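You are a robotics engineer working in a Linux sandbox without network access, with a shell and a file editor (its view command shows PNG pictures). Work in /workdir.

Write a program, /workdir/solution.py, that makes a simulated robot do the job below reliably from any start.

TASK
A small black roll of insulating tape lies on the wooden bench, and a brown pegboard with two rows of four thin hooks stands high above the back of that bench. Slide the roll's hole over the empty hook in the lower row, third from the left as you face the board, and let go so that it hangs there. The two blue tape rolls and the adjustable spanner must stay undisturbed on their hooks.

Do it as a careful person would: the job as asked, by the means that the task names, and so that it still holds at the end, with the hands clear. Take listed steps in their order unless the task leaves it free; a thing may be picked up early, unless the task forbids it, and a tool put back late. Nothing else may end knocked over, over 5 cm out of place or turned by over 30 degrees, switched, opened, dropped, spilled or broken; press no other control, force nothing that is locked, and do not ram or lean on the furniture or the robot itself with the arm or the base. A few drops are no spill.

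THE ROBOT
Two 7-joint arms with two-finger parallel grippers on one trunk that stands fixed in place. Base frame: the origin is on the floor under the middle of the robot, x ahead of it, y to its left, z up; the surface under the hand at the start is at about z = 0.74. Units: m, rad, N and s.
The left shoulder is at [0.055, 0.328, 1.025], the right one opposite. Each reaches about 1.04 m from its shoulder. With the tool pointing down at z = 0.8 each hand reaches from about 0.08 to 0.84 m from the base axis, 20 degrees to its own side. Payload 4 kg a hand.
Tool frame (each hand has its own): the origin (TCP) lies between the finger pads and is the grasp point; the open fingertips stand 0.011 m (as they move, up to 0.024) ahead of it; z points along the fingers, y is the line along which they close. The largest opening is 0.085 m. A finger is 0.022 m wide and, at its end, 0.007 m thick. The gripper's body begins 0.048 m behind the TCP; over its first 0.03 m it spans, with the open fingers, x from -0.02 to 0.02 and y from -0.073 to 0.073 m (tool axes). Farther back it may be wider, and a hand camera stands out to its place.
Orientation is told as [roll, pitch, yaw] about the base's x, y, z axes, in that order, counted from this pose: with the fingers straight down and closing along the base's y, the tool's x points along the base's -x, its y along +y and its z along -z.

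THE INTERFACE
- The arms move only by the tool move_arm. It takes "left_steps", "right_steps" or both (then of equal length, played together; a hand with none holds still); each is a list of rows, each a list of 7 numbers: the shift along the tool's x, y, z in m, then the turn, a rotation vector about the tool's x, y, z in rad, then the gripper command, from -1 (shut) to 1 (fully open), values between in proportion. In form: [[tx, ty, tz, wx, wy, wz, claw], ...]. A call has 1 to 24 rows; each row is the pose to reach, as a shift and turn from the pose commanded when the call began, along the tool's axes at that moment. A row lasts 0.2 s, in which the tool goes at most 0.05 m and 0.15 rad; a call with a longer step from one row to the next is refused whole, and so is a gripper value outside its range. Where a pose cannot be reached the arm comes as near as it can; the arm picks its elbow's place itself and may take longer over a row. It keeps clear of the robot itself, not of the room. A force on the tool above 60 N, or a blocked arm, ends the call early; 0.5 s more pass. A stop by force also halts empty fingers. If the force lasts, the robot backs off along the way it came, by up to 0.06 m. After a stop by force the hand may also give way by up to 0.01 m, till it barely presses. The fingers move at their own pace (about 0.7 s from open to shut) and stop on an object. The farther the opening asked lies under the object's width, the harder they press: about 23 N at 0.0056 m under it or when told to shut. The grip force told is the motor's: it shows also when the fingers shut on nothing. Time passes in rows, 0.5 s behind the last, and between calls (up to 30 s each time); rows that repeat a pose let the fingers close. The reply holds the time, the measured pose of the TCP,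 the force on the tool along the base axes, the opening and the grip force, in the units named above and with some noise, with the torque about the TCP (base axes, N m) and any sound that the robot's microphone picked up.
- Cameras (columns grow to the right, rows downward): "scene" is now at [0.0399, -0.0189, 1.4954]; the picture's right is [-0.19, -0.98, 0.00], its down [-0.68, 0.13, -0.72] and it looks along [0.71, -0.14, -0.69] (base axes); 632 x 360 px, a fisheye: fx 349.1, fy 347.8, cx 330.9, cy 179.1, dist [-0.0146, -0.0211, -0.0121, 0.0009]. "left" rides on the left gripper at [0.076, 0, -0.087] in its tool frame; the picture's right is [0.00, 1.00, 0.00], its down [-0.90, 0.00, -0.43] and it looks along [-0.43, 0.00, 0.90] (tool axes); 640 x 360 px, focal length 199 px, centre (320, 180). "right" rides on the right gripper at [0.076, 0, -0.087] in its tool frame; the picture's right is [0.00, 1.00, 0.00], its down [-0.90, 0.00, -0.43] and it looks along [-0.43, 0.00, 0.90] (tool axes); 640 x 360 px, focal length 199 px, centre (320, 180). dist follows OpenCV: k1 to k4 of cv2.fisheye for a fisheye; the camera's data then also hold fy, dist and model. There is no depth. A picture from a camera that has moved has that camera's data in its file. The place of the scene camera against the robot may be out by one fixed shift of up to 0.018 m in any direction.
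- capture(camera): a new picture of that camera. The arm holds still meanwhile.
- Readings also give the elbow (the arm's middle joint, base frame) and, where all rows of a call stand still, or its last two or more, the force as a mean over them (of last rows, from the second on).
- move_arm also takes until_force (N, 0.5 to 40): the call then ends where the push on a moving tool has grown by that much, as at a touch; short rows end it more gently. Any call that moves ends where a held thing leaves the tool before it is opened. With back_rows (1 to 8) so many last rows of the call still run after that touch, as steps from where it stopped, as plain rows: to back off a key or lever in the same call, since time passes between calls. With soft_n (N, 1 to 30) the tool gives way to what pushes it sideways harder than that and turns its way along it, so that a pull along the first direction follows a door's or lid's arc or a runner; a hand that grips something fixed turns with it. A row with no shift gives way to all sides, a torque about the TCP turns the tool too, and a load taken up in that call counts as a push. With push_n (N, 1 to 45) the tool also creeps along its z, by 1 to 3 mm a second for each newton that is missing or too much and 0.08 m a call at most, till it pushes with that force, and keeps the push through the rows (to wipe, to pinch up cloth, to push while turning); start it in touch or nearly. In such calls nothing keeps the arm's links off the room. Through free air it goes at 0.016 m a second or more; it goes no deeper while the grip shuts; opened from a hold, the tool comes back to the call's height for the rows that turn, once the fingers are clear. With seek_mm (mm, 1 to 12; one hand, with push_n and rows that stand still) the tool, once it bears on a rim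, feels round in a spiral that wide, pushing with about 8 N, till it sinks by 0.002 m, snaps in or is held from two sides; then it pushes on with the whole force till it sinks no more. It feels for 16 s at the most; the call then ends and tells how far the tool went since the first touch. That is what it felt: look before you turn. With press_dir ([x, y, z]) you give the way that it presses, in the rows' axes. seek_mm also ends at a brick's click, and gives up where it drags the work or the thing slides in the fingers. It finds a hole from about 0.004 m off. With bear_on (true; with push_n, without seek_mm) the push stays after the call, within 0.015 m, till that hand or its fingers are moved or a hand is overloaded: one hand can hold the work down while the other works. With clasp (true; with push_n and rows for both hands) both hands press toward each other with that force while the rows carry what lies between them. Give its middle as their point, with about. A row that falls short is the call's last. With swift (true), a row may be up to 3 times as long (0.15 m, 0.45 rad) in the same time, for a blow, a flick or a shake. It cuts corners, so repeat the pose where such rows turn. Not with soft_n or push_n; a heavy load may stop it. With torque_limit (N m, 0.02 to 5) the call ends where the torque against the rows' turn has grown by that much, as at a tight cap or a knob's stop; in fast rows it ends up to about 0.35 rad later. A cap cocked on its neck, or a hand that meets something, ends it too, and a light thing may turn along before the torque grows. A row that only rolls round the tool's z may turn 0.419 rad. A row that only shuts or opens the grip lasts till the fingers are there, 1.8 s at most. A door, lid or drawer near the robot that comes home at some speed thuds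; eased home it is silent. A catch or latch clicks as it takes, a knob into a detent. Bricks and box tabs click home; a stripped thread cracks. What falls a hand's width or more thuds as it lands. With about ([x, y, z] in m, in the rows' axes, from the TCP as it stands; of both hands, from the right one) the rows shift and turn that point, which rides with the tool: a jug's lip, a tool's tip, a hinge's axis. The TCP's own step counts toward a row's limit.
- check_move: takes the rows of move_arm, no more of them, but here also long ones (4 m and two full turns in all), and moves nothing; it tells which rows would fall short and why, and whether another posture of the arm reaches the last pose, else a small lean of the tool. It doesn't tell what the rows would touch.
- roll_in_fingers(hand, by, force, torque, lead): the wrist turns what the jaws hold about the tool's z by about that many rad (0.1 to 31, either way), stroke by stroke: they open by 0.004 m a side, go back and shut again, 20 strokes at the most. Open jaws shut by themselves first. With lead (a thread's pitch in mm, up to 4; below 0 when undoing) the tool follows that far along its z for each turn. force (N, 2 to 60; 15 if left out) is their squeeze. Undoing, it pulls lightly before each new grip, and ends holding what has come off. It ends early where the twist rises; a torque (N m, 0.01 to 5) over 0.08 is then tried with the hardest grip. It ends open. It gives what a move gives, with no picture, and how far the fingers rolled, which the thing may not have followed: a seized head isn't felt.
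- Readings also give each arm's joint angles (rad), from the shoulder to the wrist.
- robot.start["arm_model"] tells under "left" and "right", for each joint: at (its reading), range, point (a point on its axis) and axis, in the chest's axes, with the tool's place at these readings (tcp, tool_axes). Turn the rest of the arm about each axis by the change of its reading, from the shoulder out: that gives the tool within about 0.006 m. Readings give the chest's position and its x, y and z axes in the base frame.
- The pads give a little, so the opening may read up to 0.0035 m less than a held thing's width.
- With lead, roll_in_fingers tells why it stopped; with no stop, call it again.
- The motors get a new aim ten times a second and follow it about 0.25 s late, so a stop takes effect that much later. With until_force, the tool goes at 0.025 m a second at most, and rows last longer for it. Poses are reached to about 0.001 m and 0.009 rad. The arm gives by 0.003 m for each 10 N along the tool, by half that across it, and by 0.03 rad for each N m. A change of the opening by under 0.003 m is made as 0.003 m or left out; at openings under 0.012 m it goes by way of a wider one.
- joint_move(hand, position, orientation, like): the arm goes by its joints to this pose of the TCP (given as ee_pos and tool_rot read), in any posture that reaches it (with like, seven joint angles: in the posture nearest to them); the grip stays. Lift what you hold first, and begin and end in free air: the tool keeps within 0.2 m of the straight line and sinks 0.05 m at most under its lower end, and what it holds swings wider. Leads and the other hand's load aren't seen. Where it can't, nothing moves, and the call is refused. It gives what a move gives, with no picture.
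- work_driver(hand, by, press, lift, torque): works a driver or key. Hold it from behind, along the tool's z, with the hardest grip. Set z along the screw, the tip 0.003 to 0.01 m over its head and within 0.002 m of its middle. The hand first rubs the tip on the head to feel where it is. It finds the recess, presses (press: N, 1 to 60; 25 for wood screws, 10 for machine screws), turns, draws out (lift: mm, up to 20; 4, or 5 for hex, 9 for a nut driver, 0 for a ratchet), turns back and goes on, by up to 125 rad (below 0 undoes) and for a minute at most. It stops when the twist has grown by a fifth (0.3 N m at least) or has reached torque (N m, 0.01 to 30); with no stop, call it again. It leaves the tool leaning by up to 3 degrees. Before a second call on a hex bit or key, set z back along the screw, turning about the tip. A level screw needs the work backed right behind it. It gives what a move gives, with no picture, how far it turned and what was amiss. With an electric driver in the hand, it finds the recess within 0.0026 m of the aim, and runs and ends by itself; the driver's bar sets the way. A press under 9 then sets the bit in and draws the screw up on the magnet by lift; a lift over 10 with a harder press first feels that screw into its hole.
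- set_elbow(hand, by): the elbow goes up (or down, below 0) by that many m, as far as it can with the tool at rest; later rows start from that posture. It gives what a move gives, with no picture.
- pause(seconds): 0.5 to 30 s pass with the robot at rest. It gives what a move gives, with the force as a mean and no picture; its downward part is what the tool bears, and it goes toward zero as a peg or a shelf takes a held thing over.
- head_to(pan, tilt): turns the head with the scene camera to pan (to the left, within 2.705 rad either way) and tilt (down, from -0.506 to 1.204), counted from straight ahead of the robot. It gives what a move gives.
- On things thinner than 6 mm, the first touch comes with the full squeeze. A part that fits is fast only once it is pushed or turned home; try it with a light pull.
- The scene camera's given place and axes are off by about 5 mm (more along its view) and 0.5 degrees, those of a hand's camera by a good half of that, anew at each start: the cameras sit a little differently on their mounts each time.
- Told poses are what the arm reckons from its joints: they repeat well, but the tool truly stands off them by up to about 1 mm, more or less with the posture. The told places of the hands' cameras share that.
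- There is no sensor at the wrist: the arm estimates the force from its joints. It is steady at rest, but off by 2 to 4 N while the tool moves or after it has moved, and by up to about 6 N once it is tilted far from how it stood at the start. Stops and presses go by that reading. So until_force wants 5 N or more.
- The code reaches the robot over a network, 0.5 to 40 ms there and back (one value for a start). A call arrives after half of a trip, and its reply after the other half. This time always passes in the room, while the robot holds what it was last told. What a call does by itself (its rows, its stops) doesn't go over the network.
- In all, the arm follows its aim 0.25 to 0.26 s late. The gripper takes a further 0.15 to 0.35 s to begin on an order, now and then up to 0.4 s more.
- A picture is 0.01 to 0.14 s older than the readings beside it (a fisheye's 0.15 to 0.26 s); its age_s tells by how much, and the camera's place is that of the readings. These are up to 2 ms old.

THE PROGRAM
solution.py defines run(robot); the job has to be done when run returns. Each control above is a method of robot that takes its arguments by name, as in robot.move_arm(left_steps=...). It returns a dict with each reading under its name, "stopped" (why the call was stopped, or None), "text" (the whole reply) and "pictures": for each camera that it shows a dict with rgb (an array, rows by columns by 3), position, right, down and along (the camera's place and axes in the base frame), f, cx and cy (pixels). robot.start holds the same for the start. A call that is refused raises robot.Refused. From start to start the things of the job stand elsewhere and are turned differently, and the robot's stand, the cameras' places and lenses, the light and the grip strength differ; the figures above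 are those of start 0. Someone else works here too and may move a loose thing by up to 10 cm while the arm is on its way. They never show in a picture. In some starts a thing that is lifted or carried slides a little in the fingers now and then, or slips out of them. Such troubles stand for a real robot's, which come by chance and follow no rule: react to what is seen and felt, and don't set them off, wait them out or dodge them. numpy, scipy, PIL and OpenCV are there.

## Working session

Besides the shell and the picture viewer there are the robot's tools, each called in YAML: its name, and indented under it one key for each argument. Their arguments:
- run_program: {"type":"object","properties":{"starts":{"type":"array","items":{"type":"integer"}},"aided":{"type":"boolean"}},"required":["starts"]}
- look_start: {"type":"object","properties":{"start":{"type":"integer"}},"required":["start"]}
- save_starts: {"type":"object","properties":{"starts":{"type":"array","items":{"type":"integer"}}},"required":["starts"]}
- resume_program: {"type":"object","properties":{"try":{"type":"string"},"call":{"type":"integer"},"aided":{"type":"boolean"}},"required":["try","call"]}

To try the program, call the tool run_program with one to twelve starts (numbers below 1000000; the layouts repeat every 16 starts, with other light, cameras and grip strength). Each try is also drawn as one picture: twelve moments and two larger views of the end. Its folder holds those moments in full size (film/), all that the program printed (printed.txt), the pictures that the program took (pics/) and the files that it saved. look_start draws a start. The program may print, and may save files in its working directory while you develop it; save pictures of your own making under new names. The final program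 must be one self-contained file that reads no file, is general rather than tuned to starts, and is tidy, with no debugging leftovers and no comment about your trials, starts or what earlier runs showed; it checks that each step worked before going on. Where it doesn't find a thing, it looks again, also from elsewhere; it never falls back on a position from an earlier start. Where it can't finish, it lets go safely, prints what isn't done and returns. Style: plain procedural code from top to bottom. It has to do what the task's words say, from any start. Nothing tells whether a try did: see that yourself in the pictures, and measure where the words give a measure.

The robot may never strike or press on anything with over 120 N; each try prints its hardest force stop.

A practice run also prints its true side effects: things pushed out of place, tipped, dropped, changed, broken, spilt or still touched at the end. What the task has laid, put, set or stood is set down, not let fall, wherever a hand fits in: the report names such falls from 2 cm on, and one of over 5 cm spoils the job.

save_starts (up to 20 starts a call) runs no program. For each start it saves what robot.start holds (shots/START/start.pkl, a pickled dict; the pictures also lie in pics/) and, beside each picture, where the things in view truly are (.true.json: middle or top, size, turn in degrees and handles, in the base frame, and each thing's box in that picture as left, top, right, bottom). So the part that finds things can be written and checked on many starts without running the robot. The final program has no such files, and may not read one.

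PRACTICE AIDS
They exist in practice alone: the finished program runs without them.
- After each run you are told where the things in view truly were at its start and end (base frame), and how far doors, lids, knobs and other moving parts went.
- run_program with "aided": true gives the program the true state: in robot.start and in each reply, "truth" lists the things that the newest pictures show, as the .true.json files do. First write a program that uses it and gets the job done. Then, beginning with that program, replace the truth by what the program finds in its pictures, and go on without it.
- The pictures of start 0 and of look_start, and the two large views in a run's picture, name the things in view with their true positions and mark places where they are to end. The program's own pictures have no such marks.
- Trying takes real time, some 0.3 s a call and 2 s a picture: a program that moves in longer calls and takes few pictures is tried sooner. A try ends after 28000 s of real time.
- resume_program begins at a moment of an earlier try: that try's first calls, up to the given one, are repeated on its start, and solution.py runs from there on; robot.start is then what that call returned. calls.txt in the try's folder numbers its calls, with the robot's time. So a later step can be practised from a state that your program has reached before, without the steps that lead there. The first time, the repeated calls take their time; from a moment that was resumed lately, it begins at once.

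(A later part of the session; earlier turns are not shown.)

run_program:
  starts: [241,242,243,248,245,247]
  aided: true

```text
start 241: the program ran to its end; ended at 232 s after 181 calls; force stops 0; side effects: table tape was dropped, not set down; picture: runs/015_start241/film.png
truly, at the start (base frame, m): insulating tape middle [0.461, -0.09, 0.749], turned -142.0 degrees; bottom third pegboard hook top [0.964, -0.014, 1.426], turned -90.0 degrees; masking tape middle [0.974, -0.014, 1.542], turned 80.0 degrees; masking tape middle [0.974, 0.214, 1.389], turned 79.0 degrees; adjustable spanner middle [0.984, -0.27, 1.328], turned -175.0 degrees; ground jumper middle [0.384, -0.341, 0.748], turned -92.0 degrees; ground jumper middle [0.384, -0.294, 0.748], turned -89.0 degrees; ground jumper middle [0.384, -0.247, 0.748], turned -88.0 degrees; battery pack middle [0.54, 0.33, 0.773], turned -84.0 degrees; ground jumper middle [0.384, -0.2, 0.748], turned -93.0 degrees; spanner middle [0.484, -0.39, 0.744], turned 8.0 degrees; battery pack middle [0.55, 0.215, 0.773], turned -97.0 degrees
truly, at the end (base frame, m): insulating tape middle [0.512, -0.134, 0.771], turned -131.0 degrees; bottom third pegboard hook top [0.964, -0.014, 1.426], turned -90.0 degrees; masking tape middle [0.974, -0.014, 1.542], turned 80.0 degrees; masking tape middle [0.974, 0.214, 1.389], turned 79.0 degrees; adjustable spanner middle [0.984, -0.27, 1.328], turned -175.0 degrees; lug crimper lever middle [0.796, -0.129, 1.076], turned to -0.0 degrees (shut 0.0, open 70.0); ground jumper middle [0.384, -0.2, 0.748], turned -93.0 degrees; ground jumper middle [0.384, -0.247, 0.748], turned -88.0 degrees; ground jumper middle [0.384, -0.294, 0.748], turned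 -89.0 degrees; lug crimper ram middle [0.8, -0.06, 0.97], slid to -0.0 (shut 0.0, open 0.057); ground jumper middle [0.384, -0.341, 0.748], turned -92.0 degrees; cordless screwdriver trigger middle [0.564, 0.021, 0.759], slid to -0.0 (shut 0.0, open 0.004); spanner middle [0.484, -0.39, 0.744], turned 8.0 degrees; cordless screwdriver middle [0.561, 0.048, 0.759], turned -8.0 degrees; battery pack middle [0.54, 0.33, 0.773], turned -84.0 degrees; battery pack middle [0.55, 0.215, 0.773], turned -97.0 degrees
truly, parts that move: lug crimper lever turns from 0 (shut) to 70 (open) degrees: -0 at the start, -0 to -0 on the way, -0 at the end; lug crimper ram slides from 0 (shut) to 57 (open) mm: -0 at the start, -0 to -0 on the way, -0 at the end; cordless screwdriver trigger slides from 0 (shut) to 4 (open) mm: -0 at the start, -0 to -0 on the way, -0 at the end; cordless screwdriver direction switch turns from 0 (shut) to 50 (open) degrees: -0 at the start, -0 to -0 on the way, -0 at the end; depth test block left screw slides from 0 (shut) to 18 (open) mm: 0 at the start, 0 to 0 on the way, 0 at the end
[0.49,-0.1,0.77,90]n=2;.[0.51,-0.13,0.77,90]FAIL

start 242: the program ran to its end; ended at 502 s after 341 calls; force stops 0; side effects: table tape is still touched; table tape was dropped, not set down; picture: runs/015_start242/film.png
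truly, at the start (base frame, m): insulating tape middle [0.501, 0.011, 0.749], turned 25.0 degrees; bottom third pegboard hook top [0.964, 0.036, 1.426], turned -90.0 degrees; masking tape middle [0.974, 0.036, 1.542], turned 80.0 degrees; masking tape middle [0.974, 0.264, 1.389], turned 79.0 degrees; adjustable spanner middle [0.984, -0.22, 1.328], turned -175.0 degrees; battery pack middle [0.54, 0.38, 0.773], turned -84.0 degrees; battery pack middle [0.55, 0.265, 0.773], turned -97.0 degrees; ground jumper middle [0.504, -0.291, 0.748], turned -92.0 degrees; ground jumper middle [0.504, -0.244, 0.748], turned -89.0 degrees; ground jumper middle [0.504, -0.197, 0.748], turned -88.0 degrees; ground jumper middle [0.504, -0.15, 0.748], turned -93.0 degrees
truly, at the end (base frame, m): insulating tape middle [0.48, 0.047, 0.85], turned 137.0 degrees; bottom third pegboard hook top [0.964, 0.036, 1.426], turned -90.0 degrees; masking tape middle [0.974, 0.036, 1.542], turned 80.0 degrees; masking tape middle [0.974, 0.264, 1.389], turned 79.0 degrees; adjustable spanner middle [0.984, -0.22, 1.328], turned -175.0 degrees; cordless screwdriver middle [0.561, 0.099, 0.759], turned -8.0 degrees; cordless screwdriver trigger middle [0.564, 0.071, 0.759], slid to -0.0 (shut 0.0, open 0.004); battery pack middle [0.55, 0.265, 0.773], turned -97.0 degrees; ground jumper middle [0.504, -0.15, 0.748], turned -93.0 degrees; ground jumper middle [0.505, -0.208, 0.748], turned -81.0 degrees; ground jumper middle [0.504, -0.244, 0.748], turned -89.0 degrees; lug crimper ram middle [0.8, -0.01, 0.97], slid to -0.0 (shut 0.0, open 0.057); battery pack middle [0.54, 0.38, 0.773], turned -84.0 degrees; ground jumper middle [0.504, -0.291, 0.748], turned -92.0 degrees; lug crimper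 lever middle [0.796, -0.079, 1.076], turned to -0.0 degrees (shut 0.0, open 70.0); spanner middle [0.604, -0.34, 0.744], turned 8.0 degrees
truly, parts that move: cordless screwdriver trigger slides from 0 (shut) to 4 (open) mm: -0 at the start, -0 to -0 on the way, -0 at the end; lug crimper ram slides from 0 (shut) to 57 (open) mm: -0 at the start, -0 to -0 on the way, -0 at the end; lug crimper lever turns from 0 (shut) to 70 (open) degrees: -0 at the start, -0 to -0 on the way, -0 at the end; cordless screwdriver direction switch turns from 0 (shut) to 50 (open) degrees: -0 at the start, -0 to -0 on the way, 0 at the end; depth test block right screw slides from 0 (shut) to 18 (open) mm: 0 at the start, 0 to 0 on the way, 0 at the end; depth test block middle screw slides from 0 (shut) to 18 (open) mm: 0 at the start, 0 to 0 on the way, 0 at the end; depth test block left screw slides from 0 (shut) to 18 (open) mm: 0 at the start, 0 to 0 on the way, 0 at the end
..n=4;..............

start 243: the program ran to its end; ended at 468 s after 323 calls; force stops 0; side effects: table tape is still touched; table tape was dropped, not set down; picture: runs/015_start243/film.png
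truly, at the start (base frame, m): insulating tape middle [0.471, -0.119, 0.749], turned -27.0 degrees; bottom third pegboard hook top [0.964, -0.064, 1.426], turned -90.0 degrees; masking tape middle [0.974, -0.064, 1.542], turned 80.0 degrees; masking tape middle [0.974, 0.164, 1.389], turned 79.0 degrees; adjustable spanner middle [0.984, -0.32, 1.328], turned -175.0 degrees; battery pack middle [0.54, 0.28, 0.773], turned -84.0 degrees; ground jumper middle [0.526, -0.344, 0.748], turned -89.0 degrees; ground jumper middle [0.526, -0.297, 0.748], turned -88.0 degrees; ground jumper middle [0.526, -0.391, 0.748], turned -92.0 degrees; ground jumper middle [0.526, -0.25, 0.748], turned -93.0 degrees; battery pack middle [0.55, 0.165, 0.773], turned -97.0 degrees; tag press lever middle [0.796, 0.451, 1.076], turned to -0.0 degrees (shut 0.0, open 70.0)
truly, at the end (base frame, m): insulating tape middle [0.508, 0.072, 0.849], turned 136.0 degrees; bottom third pegboard hook top [0.964, -0.064, 1.426], turned -90.0 degrees; masking tape middle [0.974, -0.064, 1.542], turned 80.0 degrees; masking tape middle [0.974, 0.164, 1.389], turned 79.0 degrees; adjustable spanner middle [0.984, -0.32, 1.328], turned -175.0 degrees; cordless screwdriver middle [0.561, -0.002, 0.759], turned -8.0 degrees; battery pack middle [0.55, 0.165, 0.773], turned -97.0 degrees; cordless screwdriver trigger middle [0.564, -0.029, 0.759], slid to -0.0 (shut 0.0, open 0.004); battery pack middle [0.54, 0.28, 0.773], turned -84.0 degrees; ground jumper middle [0.527, -0.24, 0.748], turned -101.0 degrees; lug crimper ram middle [0.8, -0.11, 0.97], slid to -0.0 (shut 0.0, open 0.057); ground jumper middle [0.527, -0.297, 0.748], turned -88.0 degrees; ground jumper middle [0.526, -0.344, 0.748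], turned -89.0 degrees; lug crimper lever middle [0.796, -0.179, 1.076], turned to -0.0 degrees (shut 0.0, open 70.0); battery charger cord middle [0.927, 0.123, 0.776]; battery charger plug middle [0.947, 0.1, 0.91], turned -90.0 degrees
truly, parts that move: tag press lever turns from 0 (shut) to 70 (open) degrees: -0 at the start, -0 to -0 on the way, -0 at the end; lug crimper lever turns from 0 (shut) to 70 (open) degrees: -0 at the start, -0 to -0 on the way, -0 at the end; lug crimper ram slides from 0 (shut) to 57 (open) mm: -0 at the start, -0 to -0 on the way, -0 at the end; cordless screwdriver trigger slides from 0 (shut) to 4 (open) mm: -0 at the start, -0 to -0 on the way, -0 at the end; cordless screwdriver direction switch turns from 0 (shut) to 50 (open) degrees: -0 at the start, -0 to -0 on the way, -0 at the end; depth test block left screw slides from 0 (shut) to 18 (open) mm: 0 at the start, 0 to 0 on the way, 0 at the end; depth test block middle screw slides from 0 (shut) to 18 (open) mm: 0 at the start, 0 to 0 on the way, 0 at the end; depth test block right screw slides from 0 (shut) to 18 (open) mm: 0 at the start, 0 to 0 on the way, 0 at the end
n=2;..[0.5,-0.28,0.76,159]....[0.49,-0.28,0.76,157].[0.55,-0.25,0.76,0][0.42,-0.42,0.75,177][0.47,-0.2,0.76,18]....

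start 248: the program crashed; ended at 135 s after 97 calls; force stops 0; side effects: table tape was dropped, not set down; picture: runs/015_start248/film.png
truly, at the start (base frame, m): insulating tape middle [0.56, -0.095, 0.749], turned -43.0 degrees; bottom third pegboard hook top [0.964, 0.036, 1.426], turned -90.0 degrees; masking tape middle [0.974, 0.036, 1.542], turned 80.0 degrees; masking tape middle [0.974, 0.264, 1.389], turned 79.0 degrees; adjustable spanner middle [0.984, -0.22, 1.328], turned -175.0 degrees; battery pack middle [0.54, 0.38, 0.773], turned -84.0 degrees; battery pack middle [0.55, 0.265, 0.773], turned -97.0 degrees; ground jumper middle [0.57, -0.323, 0.748], turned -92.0 degrees; ground jumper middle [0.57, -0.276, 0.748], turned -89.0 degrees; ground jumper middle [0.57, -0.229, 0.748], turned -88.0 degrees
truly, at the end (base frame, m): insulating tape middle [0.657, -0.237, 0.759], turned -64.0 degrees; bottom third pegboard hook top [0.964, 0.036, 1.426], turned -90.0 degrees; masking tape middle [0.974, 0.036, 1.542], turned 80.0 degrees; masking tape middle [0.974, 0.264, 1.389], turned 79.0 degrees; adjustable spanner middle [0.984, -0.22, 1.328], turned -175.0 degrees; ground jumper middle [0.57, -0.182, 0.748], turned -93.0 degrees; ground jumper middle [0.57, -0.23, 0.748], turned -89.0 degrees; ground jumper middle [0.57, -0.276, 0.748], turned -89.0 degrees; lug crimper lever middle [0.796, -0.079, 1.076], turned to -0.0 degrees (shut 0.0, open 70.0); lug crimper ram middle [0.8, -0.01, 0.97], slid to -0.0 (shut 0.0, open 0.057); ground jumper middle [0.57, -0.323, 0.748], turned -92.0 degrees; depth test block left screw middle [0.83, -0.205, 0.796], slid to 0.0 (shut 0.0, open 0.018); cordless screwdriver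 trigger middle [0.564, 0.071, 0.759], slid to -0.0 (shut 0.0, open 0.004); depth test block middle screw middle [0.83, -0.26, 0.796], slid to 0.0 (shut 0.0, open 0.018); spanner middle [0.67, -0.372, 0.744], turned 8.0 degrees; cordless screwdriver middle [0.561, 0.099, 0.759], turned -8.0 degrees
truly, parts that move: cordless screwdriver trigger slides from 0 (shut) to 4 (open) mm: -0 at the start, -0 to -0 on the way, -0 at the end; lug crimper ram slides from 0 (shut) to 57 (open) mm: -0 at the start, -0 to -0 on the way, -0 at the end; lug crimper lever turns from 0 (shut) to 70 (open) degrees: -0 at the start, -0 to -0 on the way, -0 at the end; cordless screwdriver direction switch turns from 0 (shut) to 50 (open) degrees: -0 at the start, -0 to -0 on the way, 0 at the end; depth test block left screw slides from 0 (shut) to 18 (open) mm: 0 at the start, 0 to 0 on the way, 0 at the end; depth test block middle screw slides from 0 (shut) to 18 (open) mm: 0 at the start, 0 to 0 on the way, 0 at the end
Traceback (most recent call last):
  File "solution.py", line 750, in run
    elif pick_roll(arm, pic, roll):
         ~~~~~~~~~^^^^^^^^^^^^^^^^
  File "solution.py", line 716, in g
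    t = _t.process_time(); r = f(*a, **k); t = _t.process_time() - t
                               ~^^^^^^^^^
  File "solution.py", line 538, in pick_roll
    axes = choose_grasp(pic, roll, arm.shoulder, arm.grasps)
  File "solution.py", line 716, in g
    t = _t.process_time(); r = f(*a, **k); t = _t.process_time() - t
                               ~^^^^^^^^^
  File "solution.py", line 342, in choose_grasp
    for axes, turn in approaches(roll.middle, roll.axis, shoulder):
                      ~~~~~~~~~~^^^^^^^^^^^^^^^^^^^^^^^^^^^^^^^^^^
  File "solution.py", line 90, in approaches
    raise Unfinished("it lies out of the arm's reach")
<run_path>.Unfinished: it lies out of the arm's reach

start 245: the program ran to its end; ended at 260 s after 205 calls; force stops 0; side effects: table tape was dropped, not set down; picture: runs/015_start245/film.png
truly, at the start (base frame, m): insulating tape middle [0.511, -0.104, 0.749], turned 100.0 degrees; bottom third pegboard hook top [0.964, -0.064, 1.426], turned -90.0 degrees; masking tape middle [0.974, -0.064, 1.542], turned 80.0 degrees; masking tape middle [0.974, 0.164, 1.389], turned 79.0 degrees; adjustable spanner middle [0.984, -0.32, 1.328], turned -175.0 degrees; ground jumper middle [0.426, -0.344, 0.748], turned -89.0 degrees; ground jumper middle [0.426, -0.297, 0.748], turned -88.0 degrees; ground jumper middle [0.426, -0.391, 0.748], turned -92.0 degrees; ground jumper middle [0.426, -0.25, 0.748], turned -93.0 degrees; battery pack middle [0.54, 0.28, 0.773], turned -84.0 degrees; spanner middle [0.526, -0.44, 0.744], turned 8.0 degrees; battery pack middle [0.55, 0.165, 0.773], turned -97.0 degrees; tag press lever middle [0.796, 0.451, 1.076], turned to -0.0 degrees (shut 0.0, open 70.0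)
truly, at the end (base frame, m): insulating tape middle [0.474, -0.16, 0.771], turned 45.0 degrees; bottom third pegboard hook top [0.964, -0.064, 1.426], turned -90.0 degrees; masking tape middle [0.974, -0.064, 1.542], turned 80.0 degrees; masking tape middle [0.974, 0.164, 1.389], turned 79.0 degrees; adjustable spanner middle [0.984, -0.32, 1.328], turned -175.0 degrees; lug crimper lever middle [0.796, -0.179, 1.076], turned to -0.0 degrees (shut 0.0, open 70.0); ground jumper middle [0.426, -0.25, 0.748], turned -93.0 degrees; ground jumper middle [0.426, -0.297, 0.748], turned -88.0 degrees; lug crimper ram middle [0.8, -0.11, 0.97], slid to -0.0 (shut 0.0, open 0.057); ground jumper middle [0.426, -0.344, 0.748], turned -89.0 degrees; cordless screwdriver trigger middle [0.564, -0.029, 0.759], slid to -0.0 (shut 0.0, open 0.004); cordless screwdriver middle [0.561, -0.002, 0.759], turned -8.0 degrees; ground jumper middle [0.426, -0.391, 0.748], turned -92.0 degrees; battery pack middle [0.54, 0.28, 0.773], turned -84.0 degrees; spanner middle [0.526, -0.44, 0.744], turned 8.0 degrees; battery pack middle [0.55, 0.165, 0.773], turned -97.0 degrees
truly, parts that move: tag press lever turns from 0 (shut) to 70 (open) degrees: -0 at the start, -0 to -0 on the way, -0 at the end; lug crimper lever turns from 0 (shut) to 70 (open) degrees: -0 at the start, -0 to -0 on the way, -0 at the end; lug crimper ram slides from 0 (shut) to 57 (open) mm: -0 at the start, -0 to -0 on the way, -0 at the end; cordless screwdriver trigger slides from 0 (shut) to 4 (open) mm: -0 at the start, -0 to -0 on the way, -0 at the end; cordless screwdriver direction switch turns from 0 (shut) to 50 (open) degrees: -0 at the start, -0 to -0 on the way, -0 at the end; depth test block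 left screw slides from 0 (shut) to 18 (open) mm: 0 at the start, 0 to 0 on the way, 0 at the end
[0.52,-0.23,0.76,17]....[0.47,-0.16,0.77,90]FAIL

start 247: the program ran to its end; ended at 329 s after 253 calls; force stops 0; side effects: table tape was dropped, not set down; picture: runs/015_start247/film.png
truly, at the start (base frame, m): insulating tape middle [0.555, -0.088, 0.749], turned -104.0 degrees; bottom third pegboard hook top [0.964, -0.014, 1.426], turned -90.0 degrees; masking tape middle [0.974, -0.014, 1.542], turned 80.0 degrees; masking tape middle [0.974, 0.214, 1.389], turned 79.0 degrees; adjustable spanner middle [0.984, -0.27, 1.328], turned -175.0 degrees; battery pack middle [0.54, 0.33, 0.773], turned -84.0 degrees; ground jumper middle [0.533, -0.341, 0.748], turned -92.0 degrees; ground jumper middle [0.533, -0.294, 0.748], turned -89.0 degrees; battery pack middle [0.55, 0.215, 0.773], turned -97.0 degrees; ground jumper middle [0.533, -0.247, 0.748], turned -88.0 degrees; ground jumper middle [0.533, -0.2, 0.748], turned -93.0 degrees
truly, at the end (base frame, m): insulating tape middle [0.488, 0.018, 0.769], turned 47.0 degrees; bottom third pegboard hook top [0.964, -0.014, 1.426], turned -90.0 degrees; masking tape middle [0.974, -0.014, 1.542], turned 80.0 degrees; masking tape middle [0.974, 0.214, 1.389], turned 79.0 degrees; adjustable spanner middle [0.984, -0.27, 1.328], turned -175.0 degrees; lug crimper lever middle [0.796, -0.129, 1.076], turned to -0.0 degrees (shut 0.0, open 70.0); ground jumper middle [0.533, -0.201, 0.748], turned -93.0 degrees; ground jumper middle [0.533, -0.247, 0.748], turned -88.0 degrees; ground jumper middle [0.533, -0.294, 0.748], turned -89.0 degrees; lug crimper ram middle [0.8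, -0.06, 0.97], slid to -0.0 (shut 0.0, open 0.057); ground jumper middle [0.533, -0.341, 0.748], turned -92.0 degrees; cordless screwdriver trigger middle [0.564, 0.021, 0.759], slid to -0.0 (shut 0.0, open 0.004); cordless screwdriver middle [0.561, 0.049, 0.759], turned -8.0 degrees; battery pack middle [0.54, 0.33, 0.773], turned -84.0 degrees; battery pack middle [0.55, 0.215, 0.773], turned -97.0 degrees; spanner middle [0.633, -0.39, 0.744], turned 8.0 degrees
truly, parts that move: lug crimper lever turns from 0 (shut) to 70 (open) degrees: -0 at the start, -0 to -0 on the way, -0 at the end; lug crimper ram slides from 0 (shut) to 57 (open) mm: -0 at the start, -0 to -0 on the way, -0 at the end; cordless screwdriver trigger slides from 0 (shut) to 4 (open) mm: -0 at the start, -0 to -0 on the way, -0 at the end; cordless screwdriver direction switch turns from 0 (shut) to 50 (open) degrees: -0 at the start, -0 to -0 on the way, -0 at the end; depth test block left screw slides from 0 (shut) to 18 (open) mm: 0 at the start, 0 to 0 on the way, 0 at the end; depth test block middle screw slides from 0 (shut) to 18 (open) mm: 0 at the start, 0 to 0 on the way, 0 at the end
.....[0.49,-0.13,0.77,90]n=2;[0.49,0.02,0.77,47]FAIL
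```

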